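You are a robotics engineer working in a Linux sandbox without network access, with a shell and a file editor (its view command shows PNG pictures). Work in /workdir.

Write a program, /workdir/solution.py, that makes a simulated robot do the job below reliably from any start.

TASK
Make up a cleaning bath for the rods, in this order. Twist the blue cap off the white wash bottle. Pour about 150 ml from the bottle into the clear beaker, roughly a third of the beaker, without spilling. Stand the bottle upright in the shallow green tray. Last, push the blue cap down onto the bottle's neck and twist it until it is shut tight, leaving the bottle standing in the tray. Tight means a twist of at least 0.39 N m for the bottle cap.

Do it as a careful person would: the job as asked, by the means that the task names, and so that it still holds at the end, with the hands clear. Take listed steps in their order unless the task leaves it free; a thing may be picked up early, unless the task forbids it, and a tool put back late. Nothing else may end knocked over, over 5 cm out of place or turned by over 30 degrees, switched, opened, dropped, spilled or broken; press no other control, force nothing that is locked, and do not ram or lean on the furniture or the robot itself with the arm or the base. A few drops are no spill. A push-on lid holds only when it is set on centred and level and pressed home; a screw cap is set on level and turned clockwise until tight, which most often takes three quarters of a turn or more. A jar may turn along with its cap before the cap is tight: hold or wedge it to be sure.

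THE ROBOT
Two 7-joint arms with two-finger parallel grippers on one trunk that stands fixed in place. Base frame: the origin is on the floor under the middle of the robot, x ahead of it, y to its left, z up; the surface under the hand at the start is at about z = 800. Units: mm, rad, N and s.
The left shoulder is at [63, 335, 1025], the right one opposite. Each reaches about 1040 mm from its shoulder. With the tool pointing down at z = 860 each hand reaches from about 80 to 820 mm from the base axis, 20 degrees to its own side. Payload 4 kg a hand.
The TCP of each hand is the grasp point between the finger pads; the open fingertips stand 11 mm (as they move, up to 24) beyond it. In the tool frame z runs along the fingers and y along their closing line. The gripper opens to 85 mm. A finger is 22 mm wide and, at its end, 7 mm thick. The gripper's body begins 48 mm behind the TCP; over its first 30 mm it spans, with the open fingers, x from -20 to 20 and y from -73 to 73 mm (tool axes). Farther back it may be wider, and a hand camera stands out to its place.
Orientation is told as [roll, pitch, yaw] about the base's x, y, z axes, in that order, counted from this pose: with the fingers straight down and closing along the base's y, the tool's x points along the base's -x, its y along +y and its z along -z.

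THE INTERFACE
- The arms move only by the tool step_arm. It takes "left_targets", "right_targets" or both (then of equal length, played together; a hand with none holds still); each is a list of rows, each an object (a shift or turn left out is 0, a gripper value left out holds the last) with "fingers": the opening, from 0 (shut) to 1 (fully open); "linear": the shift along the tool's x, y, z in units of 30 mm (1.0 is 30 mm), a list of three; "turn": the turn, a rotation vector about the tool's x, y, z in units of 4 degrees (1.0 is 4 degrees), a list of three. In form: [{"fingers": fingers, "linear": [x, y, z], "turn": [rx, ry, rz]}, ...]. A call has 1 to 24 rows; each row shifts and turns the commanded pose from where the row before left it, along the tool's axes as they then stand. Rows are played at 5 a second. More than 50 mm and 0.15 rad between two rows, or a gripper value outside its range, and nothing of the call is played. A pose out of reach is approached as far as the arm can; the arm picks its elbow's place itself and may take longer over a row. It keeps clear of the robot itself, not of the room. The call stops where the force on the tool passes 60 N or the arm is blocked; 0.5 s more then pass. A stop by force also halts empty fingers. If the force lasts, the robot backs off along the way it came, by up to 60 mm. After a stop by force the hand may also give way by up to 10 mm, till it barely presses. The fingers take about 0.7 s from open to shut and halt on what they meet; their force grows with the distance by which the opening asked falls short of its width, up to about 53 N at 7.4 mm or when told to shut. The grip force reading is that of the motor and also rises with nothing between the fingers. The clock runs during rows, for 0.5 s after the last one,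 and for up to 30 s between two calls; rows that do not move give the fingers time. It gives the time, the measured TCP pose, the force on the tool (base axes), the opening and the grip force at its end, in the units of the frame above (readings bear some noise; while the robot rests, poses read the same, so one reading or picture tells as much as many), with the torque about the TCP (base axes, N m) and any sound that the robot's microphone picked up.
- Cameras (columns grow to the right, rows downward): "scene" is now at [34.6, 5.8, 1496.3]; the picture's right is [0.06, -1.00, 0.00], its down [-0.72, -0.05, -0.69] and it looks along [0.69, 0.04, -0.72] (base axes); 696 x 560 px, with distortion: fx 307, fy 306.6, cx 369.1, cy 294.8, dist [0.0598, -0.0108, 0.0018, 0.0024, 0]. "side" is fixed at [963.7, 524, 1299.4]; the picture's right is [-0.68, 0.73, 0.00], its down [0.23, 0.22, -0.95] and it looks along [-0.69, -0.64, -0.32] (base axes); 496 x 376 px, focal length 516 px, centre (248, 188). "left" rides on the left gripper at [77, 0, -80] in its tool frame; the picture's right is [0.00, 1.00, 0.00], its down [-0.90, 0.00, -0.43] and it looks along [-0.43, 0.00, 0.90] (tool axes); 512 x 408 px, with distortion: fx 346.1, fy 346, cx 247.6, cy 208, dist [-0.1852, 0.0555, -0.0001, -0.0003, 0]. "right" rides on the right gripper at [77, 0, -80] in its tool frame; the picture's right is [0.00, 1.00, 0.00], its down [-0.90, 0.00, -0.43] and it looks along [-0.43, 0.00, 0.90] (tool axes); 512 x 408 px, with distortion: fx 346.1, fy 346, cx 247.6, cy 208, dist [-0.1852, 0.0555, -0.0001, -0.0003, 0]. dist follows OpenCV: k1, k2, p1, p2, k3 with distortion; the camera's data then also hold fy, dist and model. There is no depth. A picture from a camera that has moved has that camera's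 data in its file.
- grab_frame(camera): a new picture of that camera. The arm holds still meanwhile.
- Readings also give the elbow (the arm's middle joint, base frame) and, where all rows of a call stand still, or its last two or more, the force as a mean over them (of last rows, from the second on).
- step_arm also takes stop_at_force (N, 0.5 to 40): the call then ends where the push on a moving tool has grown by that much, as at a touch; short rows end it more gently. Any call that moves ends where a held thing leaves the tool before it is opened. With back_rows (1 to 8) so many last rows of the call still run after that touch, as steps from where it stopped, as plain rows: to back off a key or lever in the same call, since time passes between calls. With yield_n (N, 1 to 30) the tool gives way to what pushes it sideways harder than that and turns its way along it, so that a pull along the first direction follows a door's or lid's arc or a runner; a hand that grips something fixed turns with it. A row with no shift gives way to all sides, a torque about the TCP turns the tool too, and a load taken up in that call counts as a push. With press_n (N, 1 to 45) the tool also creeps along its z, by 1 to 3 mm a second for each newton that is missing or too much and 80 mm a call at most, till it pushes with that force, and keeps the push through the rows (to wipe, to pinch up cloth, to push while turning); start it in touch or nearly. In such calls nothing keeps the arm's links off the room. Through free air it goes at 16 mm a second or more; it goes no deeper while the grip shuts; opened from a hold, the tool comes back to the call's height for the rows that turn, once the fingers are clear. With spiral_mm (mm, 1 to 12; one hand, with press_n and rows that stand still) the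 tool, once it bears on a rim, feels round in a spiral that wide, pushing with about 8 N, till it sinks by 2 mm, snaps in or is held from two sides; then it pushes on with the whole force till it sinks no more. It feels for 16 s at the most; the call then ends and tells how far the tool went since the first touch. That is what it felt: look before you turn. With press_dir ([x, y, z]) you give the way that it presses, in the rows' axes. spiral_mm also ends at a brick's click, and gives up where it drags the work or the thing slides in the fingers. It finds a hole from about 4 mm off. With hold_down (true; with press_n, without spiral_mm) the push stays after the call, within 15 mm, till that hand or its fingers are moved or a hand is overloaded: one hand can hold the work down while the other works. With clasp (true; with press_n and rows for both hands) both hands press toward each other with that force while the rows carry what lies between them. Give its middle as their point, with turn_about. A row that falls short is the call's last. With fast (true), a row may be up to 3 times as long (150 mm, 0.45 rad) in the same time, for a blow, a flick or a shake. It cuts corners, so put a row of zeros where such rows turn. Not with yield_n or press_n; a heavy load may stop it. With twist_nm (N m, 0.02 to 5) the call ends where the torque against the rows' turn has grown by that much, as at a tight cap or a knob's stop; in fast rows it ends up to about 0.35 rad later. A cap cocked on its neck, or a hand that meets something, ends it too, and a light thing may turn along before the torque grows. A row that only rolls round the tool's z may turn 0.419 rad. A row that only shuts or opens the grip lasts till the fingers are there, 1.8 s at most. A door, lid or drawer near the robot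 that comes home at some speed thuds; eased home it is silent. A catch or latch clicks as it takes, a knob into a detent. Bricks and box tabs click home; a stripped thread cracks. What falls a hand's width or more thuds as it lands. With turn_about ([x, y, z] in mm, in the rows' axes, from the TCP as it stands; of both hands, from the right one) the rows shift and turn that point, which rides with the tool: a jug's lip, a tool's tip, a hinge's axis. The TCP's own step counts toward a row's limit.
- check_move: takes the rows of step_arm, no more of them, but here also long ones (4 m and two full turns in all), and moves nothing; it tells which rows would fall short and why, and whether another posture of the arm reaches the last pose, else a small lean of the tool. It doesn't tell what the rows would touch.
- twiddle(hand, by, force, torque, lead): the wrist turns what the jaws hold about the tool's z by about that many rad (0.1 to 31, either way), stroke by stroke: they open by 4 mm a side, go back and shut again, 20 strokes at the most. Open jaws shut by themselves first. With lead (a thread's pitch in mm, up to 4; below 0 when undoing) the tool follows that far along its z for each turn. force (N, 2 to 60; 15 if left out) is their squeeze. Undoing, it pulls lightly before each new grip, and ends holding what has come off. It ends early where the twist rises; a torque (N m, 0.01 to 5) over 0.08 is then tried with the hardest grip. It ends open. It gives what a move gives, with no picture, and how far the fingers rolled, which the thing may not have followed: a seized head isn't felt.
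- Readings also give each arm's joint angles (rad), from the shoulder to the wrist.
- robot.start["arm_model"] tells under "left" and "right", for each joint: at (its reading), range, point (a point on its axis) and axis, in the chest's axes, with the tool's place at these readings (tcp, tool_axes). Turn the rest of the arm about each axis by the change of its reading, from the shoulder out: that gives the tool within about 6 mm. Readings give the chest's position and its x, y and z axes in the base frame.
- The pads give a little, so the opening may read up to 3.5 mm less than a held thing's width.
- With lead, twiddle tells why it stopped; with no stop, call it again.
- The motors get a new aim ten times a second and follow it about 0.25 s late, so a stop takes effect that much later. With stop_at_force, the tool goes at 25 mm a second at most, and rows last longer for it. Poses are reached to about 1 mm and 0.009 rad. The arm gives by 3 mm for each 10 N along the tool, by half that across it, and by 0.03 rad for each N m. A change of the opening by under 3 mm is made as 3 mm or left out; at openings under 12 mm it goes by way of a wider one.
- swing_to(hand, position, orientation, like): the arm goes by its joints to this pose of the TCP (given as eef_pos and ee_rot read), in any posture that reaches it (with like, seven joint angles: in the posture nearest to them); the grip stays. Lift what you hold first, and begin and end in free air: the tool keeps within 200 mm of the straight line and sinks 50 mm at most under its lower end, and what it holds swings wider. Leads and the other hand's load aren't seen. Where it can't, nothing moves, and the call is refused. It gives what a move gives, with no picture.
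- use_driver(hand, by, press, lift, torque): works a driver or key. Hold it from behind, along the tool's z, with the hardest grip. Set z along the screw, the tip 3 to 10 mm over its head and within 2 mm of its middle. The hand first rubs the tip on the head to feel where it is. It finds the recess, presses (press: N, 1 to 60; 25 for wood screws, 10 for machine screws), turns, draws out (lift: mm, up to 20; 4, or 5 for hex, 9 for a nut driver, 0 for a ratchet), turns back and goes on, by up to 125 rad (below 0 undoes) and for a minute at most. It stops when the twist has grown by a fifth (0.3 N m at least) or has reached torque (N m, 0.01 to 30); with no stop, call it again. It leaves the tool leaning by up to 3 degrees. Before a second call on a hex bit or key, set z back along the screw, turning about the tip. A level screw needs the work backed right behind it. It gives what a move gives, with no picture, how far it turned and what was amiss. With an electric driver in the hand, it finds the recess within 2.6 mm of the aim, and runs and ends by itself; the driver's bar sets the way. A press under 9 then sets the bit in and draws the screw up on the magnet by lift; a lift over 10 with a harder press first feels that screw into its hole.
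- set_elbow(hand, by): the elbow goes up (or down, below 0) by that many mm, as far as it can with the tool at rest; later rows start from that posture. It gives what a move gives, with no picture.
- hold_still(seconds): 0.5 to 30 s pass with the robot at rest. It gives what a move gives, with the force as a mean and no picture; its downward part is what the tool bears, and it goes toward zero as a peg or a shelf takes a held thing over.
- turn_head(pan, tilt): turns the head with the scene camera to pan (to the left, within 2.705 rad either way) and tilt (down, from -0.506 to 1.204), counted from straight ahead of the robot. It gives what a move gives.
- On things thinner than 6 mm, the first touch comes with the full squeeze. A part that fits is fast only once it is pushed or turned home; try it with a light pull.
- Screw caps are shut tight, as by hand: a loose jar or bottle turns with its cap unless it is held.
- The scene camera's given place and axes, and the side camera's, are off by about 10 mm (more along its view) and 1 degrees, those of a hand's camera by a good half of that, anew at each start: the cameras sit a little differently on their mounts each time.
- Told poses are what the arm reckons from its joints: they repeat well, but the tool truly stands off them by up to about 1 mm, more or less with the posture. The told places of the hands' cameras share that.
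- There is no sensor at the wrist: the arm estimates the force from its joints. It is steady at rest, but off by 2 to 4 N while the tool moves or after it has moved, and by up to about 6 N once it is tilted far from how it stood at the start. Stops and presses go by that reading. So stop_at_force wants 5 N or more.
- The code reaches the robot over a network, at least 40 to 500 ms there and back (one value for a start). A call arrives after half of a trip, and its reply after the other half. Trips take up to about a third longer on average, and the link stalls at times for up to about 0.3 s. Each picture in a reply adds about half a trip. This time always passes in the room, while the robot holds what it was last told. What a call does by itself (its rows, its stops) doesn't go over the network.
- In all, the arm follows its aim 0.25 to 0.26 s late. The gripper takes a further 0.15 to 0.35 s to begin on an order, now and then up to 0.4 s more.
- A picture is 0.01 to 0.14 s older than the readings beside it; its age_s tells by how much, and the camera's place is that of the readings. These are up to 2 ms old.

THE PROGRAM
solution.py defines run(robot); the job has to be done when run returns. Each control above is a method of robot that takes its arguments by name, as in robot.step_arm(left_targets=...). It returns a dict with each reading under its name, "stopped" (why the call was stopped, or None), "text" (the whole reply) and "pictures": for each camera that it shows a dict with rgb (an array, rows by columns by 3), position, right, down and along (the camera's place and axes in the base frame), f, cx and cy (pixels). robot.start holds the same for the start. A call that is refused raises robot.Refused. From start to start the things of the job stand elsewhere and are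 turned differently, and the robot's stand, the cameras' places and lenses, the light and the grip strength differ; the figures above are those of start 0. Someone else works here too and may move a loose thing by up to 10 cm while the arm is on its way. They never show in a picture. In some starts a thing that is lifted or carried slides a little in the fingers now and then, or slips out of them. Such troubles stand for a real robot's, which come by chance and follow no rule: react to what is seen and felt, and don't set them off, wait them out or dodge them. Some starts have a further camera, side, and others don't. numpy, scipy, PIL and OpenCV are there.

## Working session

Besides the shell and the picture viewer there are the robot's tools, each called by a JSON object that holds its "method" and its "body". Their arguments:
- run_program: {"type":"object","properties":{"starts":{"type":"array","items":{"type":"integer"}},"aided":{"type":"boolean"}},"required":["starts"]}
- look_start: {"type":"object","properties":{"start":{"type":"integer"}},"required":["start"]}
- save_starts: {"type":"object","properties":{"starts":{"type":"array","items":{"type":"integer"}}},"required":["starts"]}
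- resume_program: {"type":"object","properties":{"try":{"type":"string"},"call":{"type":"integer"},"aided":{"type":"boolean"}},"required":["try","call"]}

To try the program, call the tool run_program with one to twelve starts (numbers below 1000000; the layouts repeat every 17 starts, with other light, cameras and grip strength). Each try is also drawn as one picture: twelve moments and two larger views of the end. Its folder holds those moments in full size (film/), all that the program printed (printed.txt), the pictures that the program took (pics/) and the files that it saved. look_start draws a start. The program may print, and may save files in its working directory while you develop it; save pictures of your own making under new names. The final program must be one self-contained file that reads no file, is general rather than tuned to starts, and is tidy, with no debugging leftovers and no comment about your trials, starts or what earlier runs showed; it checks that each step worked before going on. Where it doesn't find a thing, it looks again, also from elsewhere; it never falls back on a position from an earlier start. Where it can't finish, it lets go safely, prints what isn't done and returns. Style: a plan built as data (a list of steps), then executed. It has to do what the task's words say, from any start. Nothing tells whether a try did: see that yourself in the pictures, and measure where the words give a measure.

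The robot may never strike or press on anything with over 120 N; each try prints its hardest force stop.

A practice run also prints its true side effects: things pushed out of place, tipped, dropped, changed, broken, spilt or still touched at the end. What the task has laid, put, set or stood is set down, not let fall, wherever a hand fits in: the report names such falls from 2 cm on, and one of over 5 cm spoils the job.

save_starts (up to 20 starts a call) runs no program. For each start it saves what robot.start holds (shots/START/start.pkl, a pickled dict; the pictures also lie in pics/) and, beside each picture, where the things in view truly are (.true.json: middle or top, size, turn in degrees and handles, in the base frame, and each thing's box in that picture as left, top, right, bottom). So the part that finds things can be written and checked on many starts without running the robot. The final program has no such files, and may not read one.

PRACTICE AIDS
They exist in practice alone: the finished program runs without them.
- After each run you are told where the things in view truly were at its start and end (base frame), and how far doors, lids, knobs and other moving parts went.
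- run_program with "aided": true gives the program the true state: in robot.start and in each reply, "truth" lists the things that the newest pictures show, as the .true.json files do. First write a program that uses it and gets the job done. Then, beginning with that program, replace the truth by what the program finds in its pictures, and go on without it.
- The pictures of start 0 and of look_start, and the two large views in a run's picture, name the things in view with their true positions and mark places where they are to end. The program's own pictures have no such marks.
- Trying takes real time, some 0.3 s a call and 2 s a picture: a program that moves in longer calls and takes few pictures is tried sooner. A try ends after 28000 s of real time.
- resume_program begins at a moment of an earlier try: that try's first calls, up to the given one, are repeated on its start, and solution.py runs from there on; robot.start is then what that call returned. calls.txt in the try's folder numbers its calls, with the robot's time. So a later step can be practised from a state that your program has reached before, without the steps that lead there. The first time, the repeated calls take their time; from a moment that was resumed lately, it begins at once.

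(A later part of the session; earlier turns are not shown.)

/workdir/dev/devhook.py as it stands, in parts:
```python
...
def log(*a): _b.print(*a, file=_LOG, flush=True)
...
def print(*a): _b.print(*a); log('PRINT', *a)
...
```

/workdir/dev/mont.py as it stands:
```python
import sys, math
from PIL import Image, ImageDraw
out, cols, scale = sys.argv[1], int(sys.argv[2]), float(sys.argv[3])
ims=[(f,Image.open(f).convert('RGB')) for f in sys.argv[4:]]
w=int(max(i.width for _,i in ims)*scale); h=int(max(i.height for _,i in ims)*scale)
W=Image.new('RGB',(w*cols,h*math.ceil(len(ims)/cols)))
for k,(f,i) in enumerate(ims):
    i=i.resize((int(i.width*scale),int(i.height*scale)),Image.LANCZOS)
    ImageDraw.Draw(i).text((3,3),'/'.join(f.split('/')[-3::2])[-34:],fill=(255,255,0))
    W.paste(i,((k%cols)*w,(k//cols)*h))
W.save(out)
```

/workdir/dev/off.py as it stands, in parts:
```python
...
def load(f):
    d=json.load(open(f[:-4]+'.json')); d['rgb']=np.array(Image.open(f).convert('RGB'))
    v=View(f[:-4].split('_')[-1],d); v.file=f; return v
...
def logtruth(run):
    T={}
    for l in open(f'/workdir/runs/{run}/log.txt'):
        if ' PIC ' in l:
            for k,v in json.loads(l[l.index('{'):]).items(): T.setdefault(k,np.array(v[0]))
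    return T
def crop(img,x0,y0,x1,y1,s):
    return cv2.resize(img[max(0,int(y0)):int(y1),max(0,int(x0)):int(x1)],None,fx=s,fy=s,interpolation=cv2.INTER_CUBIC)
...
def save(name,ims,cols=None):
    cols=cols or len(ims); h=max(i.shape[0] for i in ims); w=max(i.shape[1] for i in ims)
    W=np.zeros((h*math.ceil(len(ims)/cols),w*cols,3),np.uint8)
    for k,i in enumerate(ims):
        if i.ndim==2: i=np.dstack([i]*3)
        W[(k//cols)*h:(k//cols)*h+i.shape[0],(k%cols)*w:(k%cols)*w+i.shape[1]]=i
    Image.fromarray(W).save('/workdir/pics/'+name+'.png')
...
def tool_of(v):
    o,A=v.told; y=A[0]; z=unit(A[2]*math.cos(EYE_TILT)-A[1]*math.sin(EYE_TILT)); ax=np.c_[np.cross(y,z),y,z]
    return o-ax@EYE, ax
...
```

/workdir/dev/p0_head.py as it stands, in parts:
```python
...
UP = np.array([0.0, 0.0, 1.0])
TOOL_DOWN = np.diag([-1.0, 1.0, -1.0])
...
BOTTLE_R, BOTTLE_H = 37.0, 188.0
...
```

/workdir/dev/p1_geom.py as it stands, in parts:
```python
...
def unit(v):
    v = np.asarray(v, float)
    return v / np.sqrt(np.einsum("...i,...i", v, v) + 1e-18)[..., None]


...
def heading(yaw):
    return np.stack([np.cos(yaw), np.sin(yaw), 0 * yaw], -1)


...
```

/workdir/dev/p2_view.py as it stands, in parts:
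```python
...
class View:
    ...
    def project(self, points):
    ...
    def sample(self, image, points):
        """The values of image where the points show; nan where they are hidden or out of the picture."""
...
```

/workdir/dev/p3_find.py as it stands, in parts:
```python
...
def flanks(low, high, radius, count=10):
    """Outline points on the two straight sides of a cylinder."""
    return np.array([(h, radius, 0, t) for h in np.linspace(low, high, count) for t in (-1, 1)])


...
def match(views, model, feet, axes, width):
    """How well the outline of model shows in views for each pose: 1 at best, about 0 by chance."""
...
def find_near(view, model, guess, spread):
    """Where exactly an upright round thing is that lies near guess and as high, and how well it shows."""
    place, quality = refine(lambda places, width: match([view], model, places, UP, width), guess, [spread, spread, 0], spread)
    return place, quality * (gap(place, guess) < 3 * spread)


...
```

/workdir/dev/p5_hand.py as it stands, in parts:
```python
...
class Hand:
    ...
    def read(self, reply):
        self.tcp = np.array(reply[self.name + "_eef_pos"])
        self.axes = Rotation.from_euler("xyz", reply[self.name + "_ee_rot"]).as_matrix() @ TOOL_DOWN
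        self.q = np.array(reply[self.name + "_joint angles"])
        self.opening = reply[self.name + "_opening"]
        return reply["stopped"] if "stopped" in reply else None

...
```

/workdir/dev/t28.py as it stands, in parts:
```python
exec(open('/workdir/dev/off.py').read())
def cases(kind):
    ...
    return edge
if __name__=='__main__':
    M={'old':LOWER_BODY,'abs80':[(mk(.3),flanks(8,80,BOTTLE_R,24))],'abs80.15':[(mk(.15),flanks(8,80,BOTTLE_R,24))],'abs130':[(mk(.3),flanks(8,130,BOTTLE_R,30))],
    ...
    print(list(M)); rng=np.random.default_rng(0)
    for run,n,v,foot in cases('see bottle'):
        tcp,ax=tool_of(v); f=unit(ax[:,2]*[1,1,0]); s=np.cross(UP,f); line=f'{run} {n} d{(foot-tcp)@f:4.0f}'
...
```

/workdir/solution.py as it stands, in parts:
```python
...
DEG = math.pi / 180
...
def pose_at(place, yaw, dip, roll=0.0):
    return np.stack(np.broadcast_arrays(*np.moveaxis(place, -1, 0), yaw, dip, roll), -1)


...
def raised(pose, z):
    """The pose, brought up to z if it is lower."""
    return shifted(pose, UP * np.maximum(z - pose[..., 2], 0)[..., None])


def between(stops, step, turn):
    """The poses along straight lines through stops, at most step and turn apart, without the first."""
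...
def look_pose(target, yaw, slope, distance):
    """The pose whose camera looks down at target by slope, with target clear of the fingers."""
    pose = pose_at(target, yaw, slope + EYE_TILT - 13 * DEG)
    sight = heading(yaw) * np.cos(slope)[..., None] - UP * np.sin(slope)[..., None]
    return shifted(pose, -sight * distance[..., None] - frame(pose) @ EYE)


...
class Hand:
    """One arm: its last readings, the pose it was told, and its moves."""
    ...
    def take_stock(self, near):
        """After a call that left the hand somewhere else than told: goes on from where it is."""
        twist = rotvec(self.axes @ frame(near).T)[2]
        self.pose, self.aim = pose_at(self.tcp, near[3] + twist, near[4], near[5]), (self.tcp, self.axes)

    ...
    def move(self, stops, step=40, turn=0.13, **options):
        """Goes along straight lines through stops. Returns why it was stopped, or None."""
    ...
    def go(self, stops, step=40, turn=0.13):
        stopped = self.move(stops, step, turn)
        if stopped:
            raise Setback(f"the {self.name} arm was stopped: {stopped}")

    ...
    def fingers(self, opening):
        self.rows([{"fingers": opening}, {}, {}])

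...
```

```bash
cd /workdir/dev; cat > t29.py <<'E'
exec(open('/workdir/dev/t28.py').read().rsplit("if __name__",1)[0])
def mk2(scale,off):
    def edge(view,points):
        inside,_,outside=view.sample(view.light,points)
        return np.tanh(np.abs(inside-outside)/scale-off)
    return edge
M={'a.15':[(mk2(.15,0),flanks(8,130,BOTTLE_R,30))],'a.1-.3':[(mk2(.1,.3),flanks(8,130,BOTTLE_R,30))],'a.15-.3':[(mk2(.15,.3),flanks(8,132,BOTTLE_R,30))],'a.2':[(mk2(.2,0),flanks(8,130,BOTTLE_R,30))]}
print(list(M)); rng=np.random.default_rng(0)
for run,n,v,foot in cases('see bottle'):
    tcp,ax=tool_of(v); f=unit(ax[:,2]*[1,1,0]); s=np.cross(UP,f); line=f'{run[2:]} {n} d{(foot-tcp)@f:3.0f}'
    for m in M.values():
        R=[find_near(v,m,foot+np.r_[rng.normal(0,4,2),0],5) for _ in range(5)]; E=np.array([[(p-foot)@f,(p-foot)@s] for p,q in R]); k=np.abs(E).sum(1).argmax()
        wrong=max(find_near(v,m,foot+d*heading(a),5)[1] for d,a in zip(rng.uniform(30,100,8),rng.uniform(0,7,8)) if (foot+d*heading(a)-tcp)@f>-5 or d==d)
        line+=f' | {E[k][0]:5.1f} {E[k][1]:4.1f} {R[k][1]:.2f} w{wrong:.2f}'
    print(line)
E
python3 t29.py
```

```text
['a.15', 'a.1-.3', 'a.15-.3', 'a.2']
1_start22 12 d 66 |  -0.4 -1.3 0.89 w0.74 |  -0.1 -1.4 0.90 w0.79 |  -0.2 -1.3 0.79 w0.59 |  -0.6 -1.3 0.85 w0.80
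1_start22 13 d 32 |  -0.1 -1.3 0.67 w0.81 |   1.0 -1.1 0.62 w0.83 |  -0.4 -1.2 0.54 w0.42 |  -0.2 -1.3 0.61 w0.54
1_start22 42 d  0 |  -0.3 -1.3 0.91 w0.51 |  -0.3 -1.3 0.92 w0.00 |   0.1 -1.2 0.80 w0.96 |  -0.3 -1.3 0.87 w0.82
1_start23 12 d 67 |  -1.4  0.3 0.82 w0.85 |  -1.4  0.3 0.82 w0.66 |  -1.4  0.2 0.70 w0.13 |  -1.4  0.3 0.75 w0.00
1_start23 13 d 33 |   0.2  0.6 0.84 w0.78 |   3.4 -0.3 0.64 w0.43 |   0.8  0.9 0.74 w0.41 |   0.1  0.6 0.78 w0.77
1_start23 14 d -3 |  -0.5  0.6 0.90 w0.82 |  -0.5  0.7 0.92 w0.84 |  -0.9  0.5 0.83 w0.69 |  -0.5  0.6 0.84 w0.70
1_start23 42 d -1 |  -0.6  1.3 0.89 w0.70 |  -0.6  1.3 0.90 w0.81 |  -0.6  1.4 0.83 w0.91 |  -0.6  1.3 0.84 w0.65
1_start35 12 d 64 |  -1.6 -0.9 0.92 w0.92 |  -1.3 -1.0 0.95 w0.82 |  -1.3 -1.0 0.88 w0.63 |  -1.3 -1.0 0.88 w0.49
1_start35 13 d 32 |  -0.3 -1.2 0.80 w0.51 |   0.1 -1.3 0.81 w0.43 |  -0.3 -1.1 0.70 w0.72 |  -0.2 -1.2 0.74 w0.47
1_start35 14 d -2 |  -0.8 -1.0 0.84 w0.27 |  18.7  6.0 0.54 w0.40 |  -0.9 -0.9 0.80 w0.00 |  -0.8 -1.0 0.79 w0.94
2_start35 12 d 67 |   1.1 -1.0 0.79 w0.51 |   1.6 -1.0 0.77 w0.40 |   0.7 -0.8 0.72 w0.35 |   0.5 -0.9 0.76 w0.50
2_start35 13 d 34 |  -0.9 -0.1 0.86 w0.47 |  -0.9 -0.1 0.86 w1.00 |  -1.5 -0.3 0.76 w0.38 |  -0.9 -0.2 0.82 w0.71
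2_start36 12 d 66 |  -0.8  0.5 0.89 w0.63 |  -0.4  0.7 0.90 w0.55 |  -1.2  0.5 0.83 w0.21 |  -1.0  0.5 0.85 w0.68
2_start36 13 d 32 |  -0.5  0.5 0.87 w0.26 |  -0.4  0.6 0.87 w0.41 |  -1.0  0.6 0.80 w0.01 |  -0.8  0.4 0.83 w0.43
2_start36 14 d -1 |  -0.4  0.7 0.85 w0.00 |  -0.5  0.7 0.84 w0.00 |  -0.3  1.0 0.76 w0.04 |  -0.4  0.7 0.81 w0.96
2_start36 41 d 10 |  -0.1  0.4 0.90 w0.44 |  -0.0  0.4 0.92 w1.00 |  -0.3  0.4 0.86 w0.80 |  -0.2  0.3 0.86 w0.58
2_start37 12 d 66 |   1.7 -0.5 0.94 w0.65 |   1.8 -0.5 0.95 w0.71 |   2.2 -0.5 0.85 w0.00 |   1.6 -0.5 0.90 w0.69
2_start37 13 d 31 |   1.2 -0.6 0.98 w0.98 |   1.3 -0.7 0.99 w0.61 |   1.6 -0.6 0.93 w0.62 |   1.2 -0.6 0.96 w0.64
2_start37 14 d -1 |   1.0 -0.4 0.79 w0.71 |   1.2 -0.4 0.78 w0.49 |   1.0 -0.2 0.70 w0.89 |   0.9 -0.3 0.74 w0.00
2_start38 12 d 65 |   1.1  0.6 0.88 w0.34 |   1.3  0.6 0.87 w0.00 |   1.5  0.4 0.84 w0.41 |   0.9  0.5 0.85 w0.97
2_start39 12 d 66 |  -2.4  0.9 0.80 w0.00 |  -2.5  0.8 0.79 w0.85 |  -0.9  0.4 0.69 w0.15 |  -2.4  0.9 0.75 w0.54
2_start39 13 d 31 |   1.3  0.3 0.66 w0.49 |   1.1  0.4 0.65 w0.00 |   1.8  0.2 0.49 w0.55 |   1.3  0.2 0.58 w0.16
2_start40 12 d 67 |  -1.9  0.8 0.82 w0.81 |   1.5  0.3 0.68 w0.87 |  -1.4  0.8 0.72 w0.43 |  -1.8  0.8 0.74 w0.56
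2_start40 13 d 32 |  11.7 -2.8 0.65 w0.74 |  11.7 -2.8 0.00 w0.89 |  11.9 -2.7 0.00 w0.69 |  -0.4  0.9 0.77 w0.55
2_start40 14 d -0 |  -1.2  0.5 0.90 w0.83 | -14.5 -4.5 0.60 w0.00 |  -1.3  0.6 0.83 w0.73 |  -1.1  0.5 0.84 w0.84
2_start40 41 d  1 |   0.0  1.0 0.90 w0.74 |   0.1  1.0 0.92 w0.63 |  -0.2  0.9 0.81 w0.75 |  -0.1  1.0 0.84 w0.59
```

```bash
cd /workdir/dev; cat > t30.py <<'E'
exec(open('/workdir/dev/off.py').read())
# held cap and bottle in the tool frame, from the truth, whenever it changes
for run in sys.argv[1:]:
    P={}; O={}; last={}; out=[]; t=0
    for l in open(f'/workdir/runs/{run}/log.txt'):
        m=re.match(r'\s+([lr]) (\[.*?\]) (\[.*?\]) F.* o([\d.-]+) ',l)
        if m: P[m[1]]=(np.array(json.loads(m[2])),Rotation.from_euler('xyz',json.loads(m[3])).as_matrix()@TOOL_DOWN); O[m[1]]=float(m[4])
        m=re.match(r'(\d+) (step_arm|twiddle|hold_still) ([\d.]+)',l)
        if m: t=float(m[3])
        if 'left the tool' in l and 'STOP' in l: out.append(f't{t:.0f} LEFT')
        if ' PIC ' in l:
            T=json.loads(l[l.index('{'):])
            for k,o in (('cap',37),('bottle',72)):
                for h in P:
                    if k in T and abs(O[h]-o)<4:
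                        rel=P[h][1].T@(np.array(T[k][0])-P[h][0])
                        if np.linalg.norm(rel)<40 and (k not in last or np.linalg.norm(rel-last[k])>2): last[k]=rel; out.append(f't{t:.0f} {k[0]}{rel.round().astype(int).tolist()}'.replace(', ',','))
    print(run,*out)
E
python3 t30.py 012_start36 012_start39 012_start40 011_start22 011_start23 011_start35 010_start22 008_start85 007_start85 006_start85 005_start*  2>&1 | cut -c1-400; ls /workdir/runs/012_start39 /workdir/runs/012_start39/film
```

```text
012_start36 t108 b[-3,0,10] t165 c[-1,1,13] t255 c[0,-1,13] t274 b[1,0,-1]
012_start39 t89 b[2,0,-1] t116 c[0,-1,11] t133 LEFT
012_start40 t95 b[1,-1,0] t150 c[-1,0,12] t162 c[0,1,8] t244 c[0,1,0]
011_start22 t80 b[1,1,0] t107 c[1,-1,12]
011_start23 t83 b[2,0,0] t136 c[0,0,12] t176 b[0,1,1] t192 b[2,-1,0] t207 b[3,0,-1]
011_start35 t87 b[1,1,0] t114 c[2,1,11]
010_start22 t90 b[1,0,-1] t145 c[0,0,15]
008_start85
007_start85
006_start85
Traceback (most recent call last):
  File "/workdir/dev/t30.py", line 5, in <module>
    for l in open(f'/workdir/runs/{run}/log.txt'):
             ~~~~^^^^^^^^^^^^^^^^^^^^^^^^^^^^^^^^
FileNotFoundError: [Errno 2] No such file or directory: '/workdir/runs/005_start*/log.txt'
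/workdir/runs/012_start39:
calls.txt
film
film.png
log.txt
pics
printed.txt
room.pkl
solution.py
start.pkl

/workdir/runs/012_start39/film:
00_0s.png
01_16s.png
02_21s.png
03_35s.png
04_36s.png
05_72s.png
06_73s.png
07_87s.png
08_93s.png
09_121s.png
10_121s.png
11_133s.png
```

View /workdir/runs/012_start39/film.png

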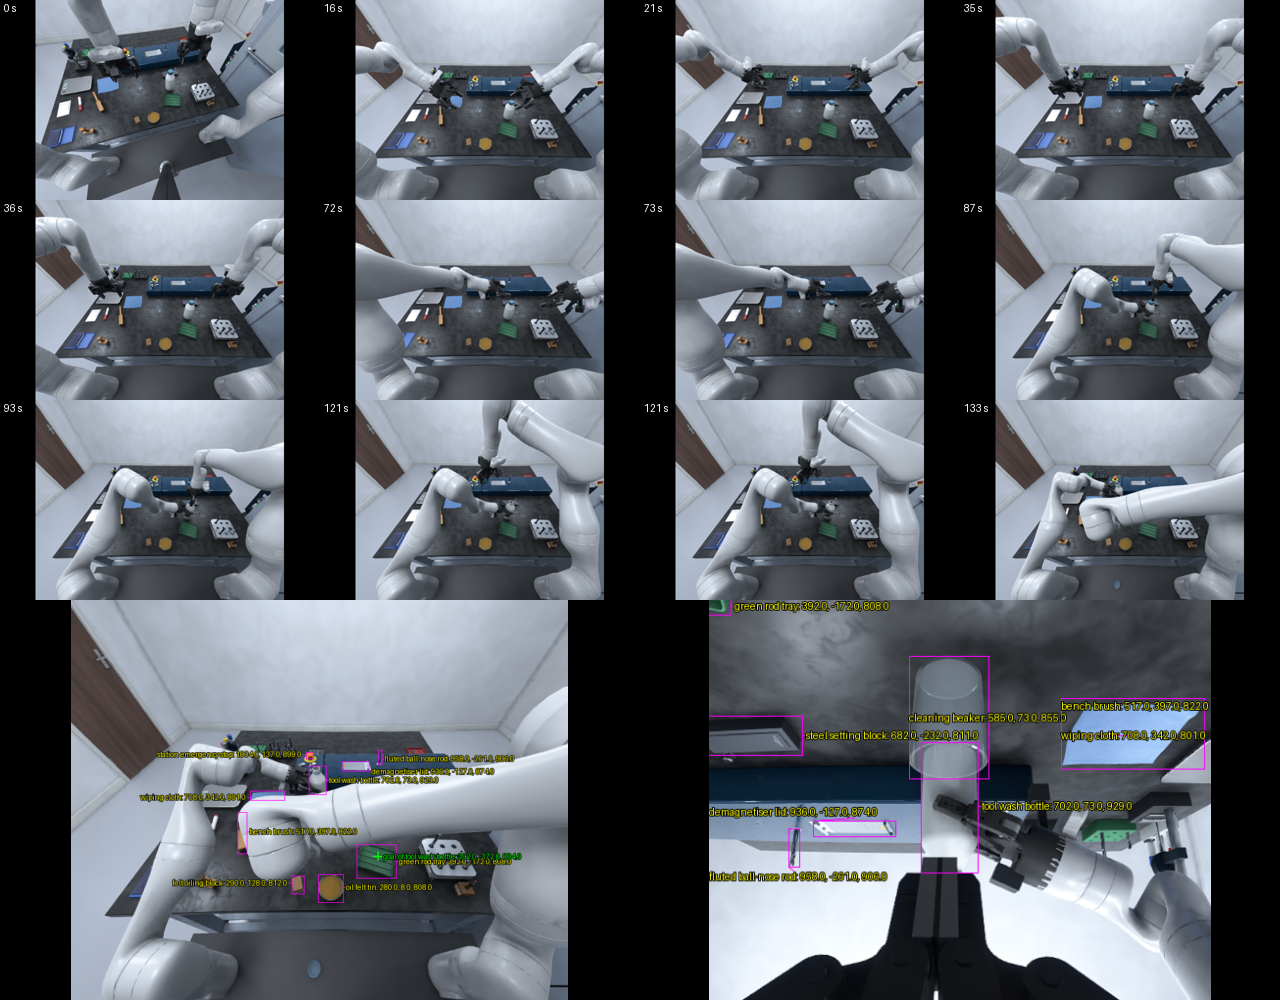

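```bash
cd /workdir; tail -4 runs/012_start39/calls.txt | cut -c1-300; grep -n "steer" runs/012_start39/log.txt | cut -c1-150; grep -A1 -E "^(3[3-9]|4[0-3]) " runs/012_start39/log.txt | cut -c1-200 | grep -v PIC; ./pic 012_start39 3 0.8 15 16 17
```

```text
40 121.4 s grab_frame
41 127.8 s step_arm
42 129.6 s step_arm
43 133.0 s step_arm
35:   NOTE steer [ 392.6  -321.57 1130.89   -5.5     1.      0.  ] [0.24]
54:   NOTE steer [ 526.68 -188.67  991.     -4.47    1.57    0.  ] [0.61]
74:   NOTE steer [ 525.43   12.68 1179.21    0.79    1.35    0.  ] [5.84]
84:   NOTE steer [ 381.38   73.58 1067.47   -0.      0.81    0.  ] [2.03]
   NOTE see cap [ 526.1  -187.98  991.  ] 0.77
34 step_arm 92.9 {'right_targets': 2}    
      r [525.5, -188.1, 994.7] [-0.004, 0.002, 1.309] F[0.4, 1.1, 3.0] Tz0.0 o59.2 g0.0 q[0.48, 0.46, 0.29, 1.43, -0.13, 1.26, -2.01]
35 twiddle 114.4 {'hand': 'right', 'by': -12.0, 'force': 50, 'lead': -4.0} STOP it has come off its thread and is still held  -5.428 
      r [525.8, -188.7, 1003.7] [-0.003, 0.005, 0.444] F[1.1, -1.2, 1.2] Tz-0.2 o37.1 g48.7 q[-0.24, 0.64, -0.96, 1.37, 0.52, 1.4, 2.87]
36 step_arm 116.4 {'right_targets': 5}    
      r [525.8, -188.2, 1053.2] [-0.003, 0.005, 0.445] F[1.3, -0.3, 0.3] Tz-0.13 o37.1 g48.8 q[-0.22, 0.6, -0.97, 1.25, 0.49, 1.53, 2.9]
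   NOTE cap and mouth [ 526.99 -187.93  988.  ] 0.94 [-2.01 -0.33  5.09  0.  ] 0.84
--
38 step_arm 120.5 {'right_targets': 7}    
      r [525.2, 12.9, 1179.5] [0.0, -0.221, 0.784] F[0.5, -2.1, 1.6] Tz-0.01 o37.1 g48.1 q[0.28, 0.65, -0.99, 0.73, 0.61, 1.73, 3.02]
   NOTE find beaker [585.49  73.58 800.  ] 0.96
41 step_arm 127.8 {'left_targets': 24}    
      l [703.9, -2.8, 930.7] [0.007, -1.136, -1.522] F[1.8, -2.9, -5.0] Tz-0.45 o72.0 g48.8 q[0.24, 1.07, 0.36, 1.1, -1.52, 1.42, -1.04]
42 step_arm 129.6 {'left_targets': 5}    
      l [701.9, 70.5, 930.0] [0.01, -1.136, -1.581] F[1.4, -2.8, -4.7] Tz-0.58 o72.0 g48.8 q[0.12, 1.1, 0.36, 1.04, -1.44, 1.55, -1.01]
--
43 step_arm 133.0 {'right_targets': 12} STOP stopped in row 12 (right hand): the held thing left the tool; the commanded pose is now th   
      r [381.2, 73.1, 1072.1] [-0.002, -0.761, 0.001] F[1.0, -1.0, 0.8] Tz-0.03 o0.0 g22.2 q[0.8, 0.4, -0.71, 1.66, 1.08, 1.3, 1.29]
```

View /workdir/pics/m.png

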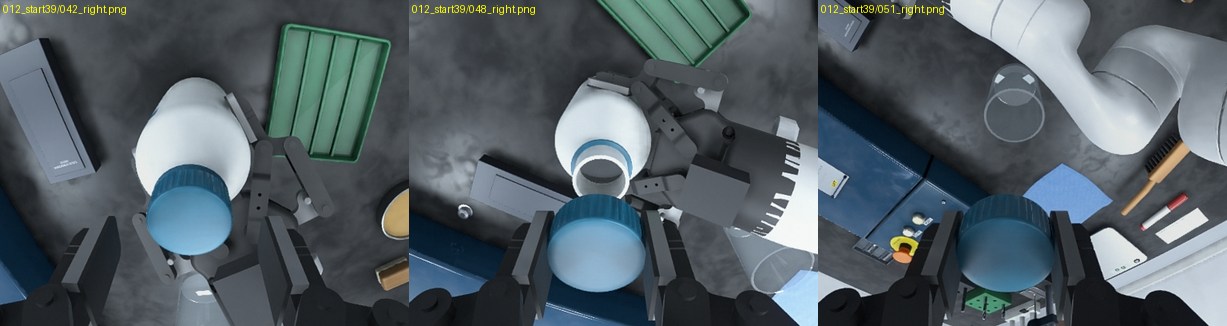

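```bash
cd /workdir/dev; cat > x1.py <<'E'

def note(*a): pass
def run(robot):
    import pickle
    S=pickle.load(open('/workdir/runs/012_start39/start.pkl','rb')) if 'arm_model' not in robot.start else robot.start
    robot.start={**S,**robot.start}
    h=Hand(robot,'right'); h.take_stock(np.array([525.43,12.68,1179.21,0.79,1.35,0]))
    goal=np.array([381.38,73.58,1067.47,0,0.81,0])
    P=between([h.pose,raised(goal,1090),goal],40,0.13)
    for p in P:
        s=h.move([p]); r=robot.grab_frame(camera='right')
        T=[t for t in r.get('truth') or [] if t['name']=='bottle cap']
        print(r['time_s'],h.tcp,h.opening,s,[( (h.axes.T@(np.array(t['centre'])-h.tcp)).round().tolist(),t['tilt']) for t in T])
        if s: break
E
cat p[0-9]_*.py x1.py > ../solution.py
```

```text
(no output)
```

{"method": "resume_program", "body": {"try": "012_start39", "call": 42, "aided": true}}

```text
start 39: the program crashed; ended at 131 s after 2 calls; force stops 0; side effects: wash bottle is still touched; wash bottle/cap is still touched; picture: runs/013_start39/film.png
truly, at the start (base frame, mm): tool wash bottle middle [526.0, -188.0, 894.0], turned 95.0 degrees; cleaning beaker middle [585.0, 73.0, 855.0], turned 16.0 degrees; green rod tray top [392.0, -172.0, 804.0], turned -109.0 degrees; bottle cap middle [526.0, -188.0, 983.0], turned 95.0 degrees; carbide rod blank middle [419.0, -376.0, 894.0], turned -180.0 degrees; carbide rod blank middle [335.0, -376.0, 894.0], turned -180.0 degrees; carbide rod blank middle [335.0, -418.0, 894.0], turned -110.0 degrees; felt oiling block middle [290.0, 128.0, 812.0], turned -165.0 degrees; carbide rod blank middle [335.0, -460.0, 894.0], turned -40.0 degrees; oil felt tin middle [280.0, 8.0, 808.0], turned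 -180.0 degrees; aluminium rod pallet middle [382.0, -418.0, 833.0], turned -180.0 degrees; green rod tray middle [392.0, -172.0, 808.0], turned -109.0 degrees; ruby tipped master pin middle [275.0, -450.0, 852.0], turned -180.0 degrees; master pin stand middle [275.0, -450.0, 820.0], turned -180.0 degrees
truly, at the end (base frame, mm): tool wash bottle middle [702.0, 73.0, 929.0], turned 80.0 degrees; cleaning beaker middle [585.0, 73.0, 855.0], turned 16.0 degrees; green rod tray top [392.0, -172.0, 804.0], turned -109.0 degrees; bottle cap middle [515.0, 20.0, 1160.0], turned 63.0 degrees; station power selector middle [838.0, 150.0, 895.0], turned to 60.0 degrees (shut 0.0, open 60.0); reset button middle [890.0, 105.0, 882.0], slid to -0.0 (shut 0.0, open 4.0); demag button middle [889.0, 161.0, 882.0], slid to -0.0 (shut 0.0, open 4.0); stop button middle [943.0, 111.0, 882.0], slid to -0.0 (shut 0.0, open 4.0); wiping cloth middle [708.0, 342.0, 801.0], its own corners [[784.0, 437.0, 802.0], [619.0, 418.0, 801.0], [634.0, 252.0, 801.0], [800.0, 270.0, 801.0]], 100% lying open; station emergency stop middle [1004.0, 137.0, 899.0], slid to 0.0 (shut 0.0, open 6.0); demagnetiser lid middle [936.0, -127.0, 874.0], turned to -0.0 degrees (shut 0.0, open 105.0); steel setting block middle [682.0, -232.0, 811.0], turned -180.0 degrees; bench brush middle [517.0, 397.0, 822.0], turned -160.0 degrees; green rod tray middle [392.0, -172.0, 808.0], turned -109.0 degrees; fluted ball-nose rod middle [958.0, -261.0, 906.0], turned -180.0 degrees; felt oiling block middle [290.0, 128.0, 812.0], turned -165.0 degrees
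truly, parts that move: station power selector turns from 0 (shut) to 60 (open) degrees: 60 at the start, 60 to 60 on the way, 60 at the end; demag button slides from 0 (shut) to 4 (open) mm: -0 at the start, -0 to -0 on the way, -0 at the end; demagnetiser lid turns from 0 (shut) to 105 (open) degrees: -0 at the start, -0 to -0 on the way, -0 at the end; reset button slides from 0 (shut) to 4 (open) mm: -0 at the start, -0 to -0 on the way, -0 at the end; station emergency stop slides from 0 (shut) to 6 (open) mm: 0 at the start, 0 to 0 on the way, 0 at the end; stop button slides from 0 (shut) to 4 (open) mm: -0 at the start, -0 to -0 on the way, -0 at the end
Traceback (most recent call last):
  File "solution.py", line 1316, in run
    print(r['time_s'],h.tcp,h.opening,s,[( (h.axes.T@(np.array(t['centre'])-h.tcp)).round().tolist(),t['tilt']) for t in T])
          ~^^^^^^^^^^
KeyError: 'time_s'
```

```bash
cd /workdir/dev; sed -i "s/print(r\['time_s'\],/print(/" x1.py; cat p[0-9]_*.py x1.py > ../solution.py
```

```text
(no output)
```

{"method": "resume_program", "body": {"try": "012_start39", "call": 42, "aided": true}}

```text
start 39: the program ran to its end; ended at 149 s after 24 calls; force stops 0; side effects: wash bottle is still touched; wash bottle/cap is still touched; picture: runs/014_start39/film.png
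truly, at the start (base frame, mm): tool wash bottle middle [526.0, -188.0, 894.0], turned 95.0 degrees; cleaning beaker middle [585.0, 73.0, 855.0], turned 16.0 degrees; green rod tray top [392.0, -172.0, 804.0], turned -109.0 degrees; bottle cap middle [526.0, -188.0, 983.0], turned 95.0 degrees; carbide rod blank middle [419.0, -376.0, 894.0], turned -180.0 degrees; carbide rod blank middle [335.0, -376.0, 894.0], turned -180.0 degrees; carbide rod blank middle [335.0, -418.0, 894.0], turned -110.0 degrees; felt oiling block middle [290.0, 128.0, 812.0], turned -165.0 degrees; carbide rod blank middle [335.0, -460.0, 894.0], turned -40.0 degrees; oil felt tin middle [280.0, 8.0, 808.0], turned -180.0 degrees; aluminium rod pallet middle [382.0, -418.0, 833.0], turned -180.0 degrees; green rod tray middle [392.0, -172.0, 808.0], turned -109.0 degrees; ruby tipped master pin middle [275.0, -450.0, 852.0], turned -180.0 degrees; master pin stand middle [275.0, -450.0, 820.0], turned -180.0 degrees
truly, at the end (base frame, mm): tool wash bottle middle [702.0, 73.0, 929.0], turned 80.0 degrees; cleaning beaker middle [585.0, 73.0, 855.0], turned 16.0 degrees; green rod tray top [392.0, -172.0, 804.0], turned -109.0 degrees; bottle cap middle [389.0, 74.0, 1059.0], turned 29.0 degrees; felt oiling block middle [290.0, 128.0, 812.0], turned -165.0 degrees; oil felt tin middle [280.0, 8.0, 808.0], turned -180.0 degrees; wiping cloth middle [708.0, 342.0, 801.0], its own corners [[784.0, 437.0, 802.0], [619.0, 418.0, 801.0], [634.0, 252.0, 801.0], [800.0, 270.0, 801.0]], 100% lying open; station emergency stop middle [1004.0, 137.0, 899.0], slid to 0.0 (shut 0.0, open 6.0); demagnetiser lid middle [936.0, -127.0, 874.0], turned to -0.0 degrees (shut 0.0, open 105.0); steel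 setting block middle [682.0, -232.0, 811.0], turned -180.0 degrees; green rod tray middle [392.0, -172.0, 808.0], turned -109.0 degrees; bench brush middle [517.0, 397.0, 822.0], turned -160.0 degrees; fluted ball-nose rod middle [958.0, -261.0, 906.0], turned -180.0 degrees
truly, parts that move: reset button slides from 0 (shut) to 4 (open) mm: -0 at the start, -0 to -0 on the way, -0 at the end; stop button slides from 0 (shut) to 4 (open) mm: -0 at the start, -0 to -0 on the way, -0 at the end; station emergency stop slides from 0 (shut) to 6 (open) mm: 0 at the start, 0 to 0 on the way, 0 at the end; demagnetiser lid turns from 0 (shut) to 105 (open) degrees: -0 at the start, -0 to -0 on the way, -0 at the end
[ 512.5   18.4 1171.2] 37.1 None [([0.0, -0.0, 12.0], 15)]
[ 498.7   24.  1162.8] 37.1 None [([-0.0, -0.0, 11.0], 18)]
[ 486.4   29.3 1155. ] 37.1 None [([-0.0, 0.0, 12.0], 21)]
[ 473.    34.7 1147. ] 37.1 None [([0.0, 0.0, 12.0], 24)]
[ 460.6   39.8 1138.1] 37.1 None [([0.0, 0.0, 11.0], 27)]
[ 447.3   45.6 1130.7] 37.1 None [([-1.0, 0.0, 11.0], 29)]
[ 433.9   51.3 1123. ] 37.1 None [([0.0, -0.0, 12.0], 32)]
[ 420.2   57.1 1114.3] 37.1 None [([-0.0, 0.0, 12.0], 35)]
[ 407.7   61.9 1106.1] 37.1 None [([-0.0, 1.0, 12.0], 38)]
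[ 394.9   67.4 1098.3] 37.1 None [([-0.0, 1.0, 12.0], 41)]
[ 381.6   72.7 1089.6] 37.1 None [([-0.0, 1.0, 12.0], 44)]
[ 381.3   73.2 1067.4] 37.1 None [([0.0, -0.0, 11.0], 43)]
```

```bash
cd /workdir/dev; cat > x1.py <<'E'

def note(*a): pass
def run(robot):
    import pickle
    S=pickle.load(open('/workdir/runs/012_start39/start.pkl','rb')) if 'arm_model' not in robot.start else robot.start
    robot.start={**S,**robot.start}
    h=Hand(robot,'right'); start=np.array([525.43,12.68,1179.21,0.79,1.35,0]); h.take_stock(start)
    goal=np.array([381.38,73.58,1067.47,0,0.81,0])
    for k in range(8):
        s=h.move([raised(goal,1090),goal] if k%2==0 else [raised(goal,1090),start]); r=robot.grab_frame(camera='right')
        T=[t for t in r.get('truth') or [] if t['name']=='bottle cap']
        print(h.tcp,h.opening,s,[( (h.axes.T@(np.array(t['centre'])-h.tcp)).round().tolist(),t['tilt']) for t in T])
        if s: break
E
cat p[0-9]_*.py x1.py > ../solution.py
```

```text
(no output)
```

{"method": "resume_program", "body": {"try": "012_start39", "call": 42, "aided": true}}

```text
start 39: the program ran to its end; ended at 159 s after 16 calls; force stops 0; side effects: wash bottle is still touched; picture: runs/015_start39/film.png
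truly, at the start (base frame, mm): tool wash bottle middle [526.0, -188.0, 894.0], turned 95.0 degrees; cleaning beaker middle [585.0, 73.0, 855.0], turned 16.0 degrees; green rod tray top [392.0, -172.0, 804.0], turned -109.0 degrees; bottle cap middle [526.0, -188.0, 983.0], turned 95.0 degrees; carbide rod blank middle [419.0, -376.0, 894.0], turned -180.0 degrees; carbide rod blank middle [335.0, -376.0, 894.0], turned -180.0 degrees; carbide rod blank middle [335.0, -418.0, 894.0], turned -110.0 degrees; felt oiling block middle [290.0, 128.0, 812.0], turned -165.0 degrees; carbide rod blank middle [335.0, -460.0, 894.0], turned -40.0 degrees; oil felt tin middle [280.0, 8.0, 808.0], turned -180.0 degrees; aluminium rod pallet middle [382.0, -418.0, 833.0], turned -180.0 degrees; green rod tray middle [392.0, -172.0, 808.0], turned -109.0 degrees; ruby tipped master pin middle [275.0, -450.0, 852.0], turned -180.0 degrees; master pin stand middle [275.0, -450.0, 820.0], turned -180.0 degrees
truly, at the end (base frame, mm): tool wash bottle middle [702.0, 73.0, 929.0], turned 80.0 degrees; cleaning beaker middle [585.0, 73.0, 855.0], turned 16.0 degrees; green rod tray top [392.0, -172.0, 804.0], turned -109.0 degrees; bottle cap middle [455.0, 76.0, 808.0], turned 159.0 degrees; wiping cloth middle [708.0, 342.0, 801.0], its own corners [[784.0, 437.0, 802.0], [619.0, 418.0, 801.0], [634.0, 252.0, 801.0], [800.0, 270.0, 801.0]], 100% lying open; demagnetiser lid middle [936.0, -127.0, 874.0], turned to -0.0 degrees (shut 0.0, open 105.0); steel setting block middle [682.0, -232.0, 811.0], turned -180.0 degrees; felt oiling block middle [290.0, 128.0, 812.0], turned -165.0 degrees; oil felt tin middle [280.0, 8.0, 808.0], turned -180.0 degrees; green rod tray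 middle [392.0, -172.0, 808.0], turned -109.0 degrees; bench brush middle [517.0, 397.0, 822.0], turned -160.0 degrees; fluted ball-nose rod middle [958.0, -261.0, 906.0], turned -180.0 degrees
truly, parts that move: reset button slides from 0 (shut) to 4 (open) mm: -0 at the start, -0 to -0 on the way, -0 at the end; stop button slides from 0 (shut) to 4 (open) mm: -0 at the start, -0 to -0 on the way, -0 at the end; station emergency stop slides from 0 (shut) to 6 (open) mm: 0 at the start, 0 to 0 on the way, 0 at the end; demagnetiser lid turns from 0 (shut) to 105 (open) degrees: -0 at the start, -0 to -0 on the way, -0 at the end
[ 381.6   72.9 1067. ] 36.8 None [([1.0, 0.0, 7.0], 43)]
[ 526.    13.2 1178.5] 36.8 None [([0.0, -0.0, 8.0], 12)]
[ 381.4   73.5 1067.3] 36.8 None [([0.0, 1.0, 8.0], 43)]
[ 525.5   13.7 1178.9] 36.8 None [([0.0, -1.0, 8.0], 13)]
[ 381.4   73.1 1067.5] 36.8 None [([0.0, 1.0, 9.0], 43)]
[ 525.6   13.6 1179. ] 36.8 None [([0.0, -1.0, 8.0], 12)]
[ 380.9   73.1 1066.9] 36.8 None [([0.0, -0.0, 4.0], 43)]
[ 434.8   51.1 1123.2] 0.0 stopped in row 6 (right hand): the held thing left the tool; the commanded pose is now the measured one [([145.0, 18.0, 281.0], 180)]
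```

```bash
cd /workdir/dev; cat > x1.py <<'E'

def note(*a): pass
def run(robot):
    import pickle
    S=pickle.load(open('/workdir/runs/012_start39/start.pkl','rb')) if 'arm_model' not in robot.start else robot.start
    robot.start={**S,**robot.start}
    h=Hand(robot,'right'); h.take_stock(np.array([434,51,1123,0.35,1.05,0]))
    h.fingers(0.7)
    c=np.array([455,76,808.])
    for p in (look_pose(c,np.array(0.5),np.array(65*DEG),np.array(400.)),pose_at(c+[0,0,130],0.8,math.pi/2),pose_at(c+[0,0,70],0.8,math.pi/2),pose_at(c+[0,0,30],0.8,math.pi/2)):
        h.go([p]); r=robot.grab_frame(camera='right')
    robot.grab_frame(camera='scene')
E
cat p[0-9]_*.py x1.py > ../solution.py; tail -3 ../runs/015_start39/calls.txt
```

```text
56 156.2 s grab_frame
57 158.2 s step_arm
58 158.6 s grab_frame
```

{"method": "resume_program", "body": {"try": "015_start39", "call": 58, "aided": true}}

```text
start 39: the program crashed; ended at 164 s after 2 calls; force stops 0; side effects: wash bottle is still touched; wash bottle/cap is still touched; picture: runs/016_start39/film.png
truly, at the start (base frame, mm): tool wash bottle middle [526.0, -188.0, 894.0], turned 95.0 degrees; cleaning beaker middle [585.0, 73.0, 855.0], turned 16.0 degrees; green rod tray top [392.0, -172.0, 804.0], turned -109.0 degrees; bottle cap middle [526.0, -188.0, 983.0], turned 95.0 degrees; carbide rod blank middle [419.0, -376.0, 894.0], turned -180.0 degrees; carbide rod blank middle [335.0, -376.0, 894.0], turned -180.0 degrees; carbide rod blank middle [335.0, -418.0, 894.0], turned -110.0 degrees; felt oiling block middle [290.0, 128.0, 812.0], turned -165.0 degrees; carbide rod blank middle [335.0, -460.0, 894.0], turned -40.0 degrees; oil felt tin middle [280.0, 8.0, 808.0],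 turned -180.0 degrees; aluminium rod pallet middle [382.0, -418.0, 833.0], turned -180.0 degrees; green rod tray middle [392.0, -172.0, 808.0], turned -109.0 degrees; ruby tipped master pin middle [275.0, -450.0, 852.0], turned -180.0 degrees; master pin stand middle [275.0, -450.0, 820.0], turned -180.0 degrees
truly, at the end (base frame, mm): tool wash bottle middle [702.0, 73.0, 929.0], turned 80.0 degrees; cleaning beaker middle [585.0, 73.0, 855.0], turned 16.0 degrees; green rod tray top [392.0, -172.0, 804.0], turned -109.0 degrees; station power selector middle [838.0, 150.0, 895.0], turned to 60.0 degrees (shut 0.0, open 60.0); reset button middle [890.0, 105.0, 882.0], slid to -0.0 (shut 0.0, open 4.0); stop button middle [943.0, 111.0, 882.0], slid to -0.0 (shut 0.0, open 4.0); wiping cloth middle [708.0, 342.0, 801.0], its own corners [[784.0, 437.0, 802.0], [619.0, 418.0, 801.0], [634.0, 252.0, 801.0], [800.0, 270.0, 801.0]], 100% lying open; station emergency stop middle [1004.0, 137.0, 899.0], slid to 0.0 (shut 0.0, open 6.0); demagnetiser lid middle [936.0, -127.0, 874.0], turned to -0.0 degrees (shut 0.0, open 105.0); steel setting block middle [682.0, -232.0, 811.0], turned -180.0 degrees; bench brush middle [517.0, 397.0, 822.0], turned -160.0 degrees; green rod tray middle [392.0, -172.0, 808.0], turned -109.0 degrees; fluted ball-nose rod middle [958.0, -261.0, 906.0], turned -180.0 degrees; felt oiling block middle [290.0, 128.0, 812.0], turned -165.0 degrees; oil felt tin middle [280.0, 8.0, 808.0], turned -180.0 degrees
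truly, parts that move: reset button slides from 0 (shut) to 4 (open) mm: -0 at the start, -0 to -0 on the way, -0 at the end; stop button slides from 0 (shut) to 4 (open) mm: -0 at the start, -0 to -0 on the way, -0 at the end; station emergency stop slides from 0 (shut) to 6 (open) mm: 0 at the start, 0 to 0 on the way, 0 at the end; demagnetiser lid turns from 0 (shut) to 105 (open) degrees: -0 at the start, -0 to -0 on the way, -0 at the end; station power selector turns from 0 (shut) to 60 (open) degrees: 60 at the start, 60 to 60 on the way, 60 at the end; demag button slides from 0 (shut) to 4 (open) mm: -0 at the start, -0 to -0 on the way, -0 at the end; blow button slides from 0 (shut) to 4 (open) mm: -0 at the start, -0 to -0 on the way, -0 at the end
Traceback (most recent call last):
  File "solution.py", line 1314, in run
    h.go([p]); r=robot.grab_frame(camera='right')
    ~~~~^^^^^
  File "solution.py", line 817, in go
    stopped = self.move(stops, step, turn)
  File "solution.py", line 806, in move
    stopped = self.rows([{"linear": (axes.T @ (next_place - place) / 30).tolist(),
  File "solution.py", line 796, in rows
    return self.read(self.robot.step_arm(**{self.name + "_targets": rows}, **options))
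                     ~~~~~~~~~~~~~~~~~~~^^^^^^^^^^^^^^^^^^^^^^^^^^^^^^^^^^^^^^^^^^^^^
Refused: row 1 steps farther than a row can; nothing moved
```

{"method": "resume_program", "body": {"try": "015_start39", "call": 57, "aided": true}}

```text
start 39: the program crashed; ended at 162 s after 2 calls; force stops 0; side effects: wash bottle is still touched; picture: runs/017_start39/film.png
truly, at the start (base frame, mm): tool wash bottle middle [526.0, -188.0, 894.0], turned 95.0 degrees; cleaning beaker middle [585.0, 73.0, 855.0], turned 16.0 degrees; green rod tray top [392.0, -172.0, 804.0], turned -109.0 degrees; bottle cap middle [526.0, -188.0, 983.0], turned 95.0 degrees; carbide rod blank middle [419.0, -376.0, 894.0], turned -180.0 degrees; carbide rod blank middle [335.0, -376.0, 894.0], turned -180.0 degrees; carbide rod blank middle [335.0, -418.0, 894.0], turned -110.0 degrees; felt oiling block middle [290.0, 128.0, 812.0], turned -165.0 degrees; carbide rod blank middle [335.0, -460.0, 894.0], turned -40.0 degrees; oil felt tin middle [280.0, 8.0, 808.0], turned -180.0 degrees; aluminium rod pallet middle [382.0, -418.0, 833.0], turned -180.0 degrees; green rod tray middle [392.0, -172.0, 808.0], turned -109.0 degrees; ruby tipped master pin middle [275.0, -450.0, 852.0], turned -180.0 degrees; master pin stand middle [275.0, -450.0, 820.0], turned -180.0 degrees
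truly, at the end (base frame, mm): tool wash bottle middle [702.0, 73.0, 929.0], turned 80.0 degrees; cleaning beaker middle [585.0, 73.0, 855.0], turned 16.0 degrees; green rod tray top [392.0, -172.0, 804.0], turned -109.0 degrees; bottle cap middle [535.0, 24.0, 808.0], turned 76.0 degrees; demag button middle [889.0, 161.0, 882.0], slid to -0.0 (shut 0.0, open 4.0); wiping cloth middle [708.0, 342.0, 801.0], its own corners [[784.0, 437.0, 802.0], [619.0, 418.0, 801.0], [634.0, 252.0, 801.0], [800.0, 270.0, 801.0]], 100% lying open; station emergency stop middle [1004.0, 137.0, 899.0], slid to 0.0 (shut 0.0, open 6.0); demagnetiser lid middle [936.0, -127.0, 874.0], turned to -0.0 degrees (shut 0.0, open 105.0); steel setting block middle [682.0, -232.0, 811.0], turned -180.0 degrees; bench brush middle [517.0, 397.0, 822.0], turned -160.0 degrees; green rod tray middle [392.0, -172.0, 808.0], turned -109.0 degrees; fluted ball-nose rod middle [958.0, -261.0, 906.0], turned -180.0 degrees; felt oiling block middle [290.0, 128.0, 812.0], turned -165.0 degrees; oil felt tin middle [280.0, 8.0, 808.0], turned -180.0 degrees
truly, parts that move: reset button slides from 0 (shut) to 4 (open) mm: -0 at the start, -0 to -0 on the way, -0 at the end; stop button slides from 0 (shut) to 4 (open) mm: -0 at the start, -0 to -0 on the way, -0 at the end; station emergency stop slides from 0 (shut) to 6 (open) mm: 0 at the start, 0 to 0 on the way, 0 at the end; demagnetiser lid turns from 0 (shut) to 105 (open) degrees: -0 at the start, -0 to -0 on the way, -0 at the end; demag button slides from 0 (shut) to 4 (open) mm: -0 at the start, -0 to -0 on the way, -0 at the end
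Traceback (most recent call last):
  File "solution.py", line 1314, in run
    h.go([p]); r=robot.grab_frame(camera='right')
    ~~~~^^^^^
  File "solution.py", line 817, in go
    stopped = self.move(stops, step, turn)
  File "solution.py", line 806, in move
    stopped = self.rows([{"linear": (axes.T @ (next_place - place) / 30).tolist(),
  File "solution.py", line 796, in rows
    return self.read(self.robot.step_arm(**{self.name + "_targets": rows}, **options))
                     ~~~~~~~~~~~~~~~~~~~^^^^^^^^^^^^^^^^^^^^^^^^^^^^^^^^^^^^^^^^^^^^^
Refused: row 1 steps farther than a row can; nothing moved
```

```bash
cd /workdir; r=$(ls runs | tail -1); ls runs/$r/pics/*.png; python3 dev/mont.py pics/m.png 3 0.9 $(ls runs/$r/pics/*.png | tail -5)
```

```text
ls: cannot access 'runs/017_start39/pics/*.png': No such file or directory
ls: cannot access 'runs/017_start39/pics/*.png': No such file or directory
Traceback (most recent call last):
  File "/workdir/dev/mont.py", line 5, in <module>
    w=int(max(i.width for _,i in ims)*scale); h=int(max(i.height for _,i in ims)*scale)
          ~~~^^^^^^^^^^^^^^^^^^^^^^^^
ValueError: max() iterable argument is empty
```

View /workdir/pics/m.png

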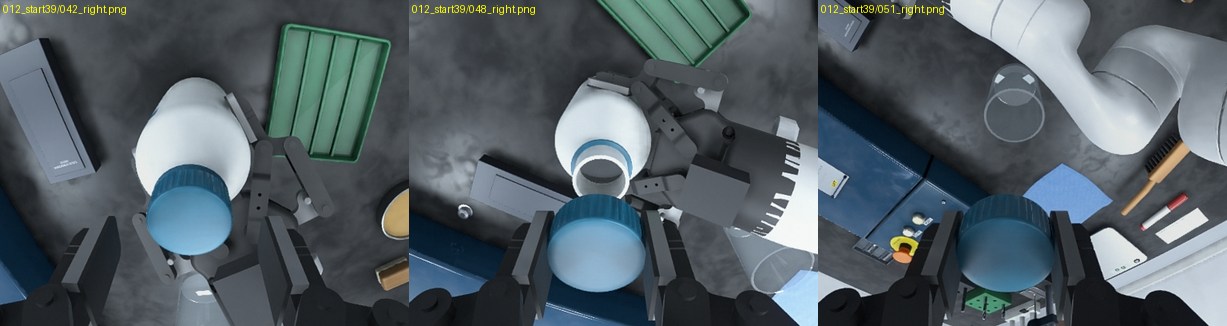

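```bash
cd /workdir; f=$(ls runs/015_start39/pics/*right.png | tail -1); cd dev; python3 - <<E
exec(open('off.py').read())
v=load('/workdir/$f'); c=v.project(np.array([455,76,808.])); print(c)
save('m',[v.rgb,crop(v.rgb,c[0]-40,c[1]-40,c[0]+40,c[1]+40,5)])
E
```

```text
[266.97 -24.93]
```

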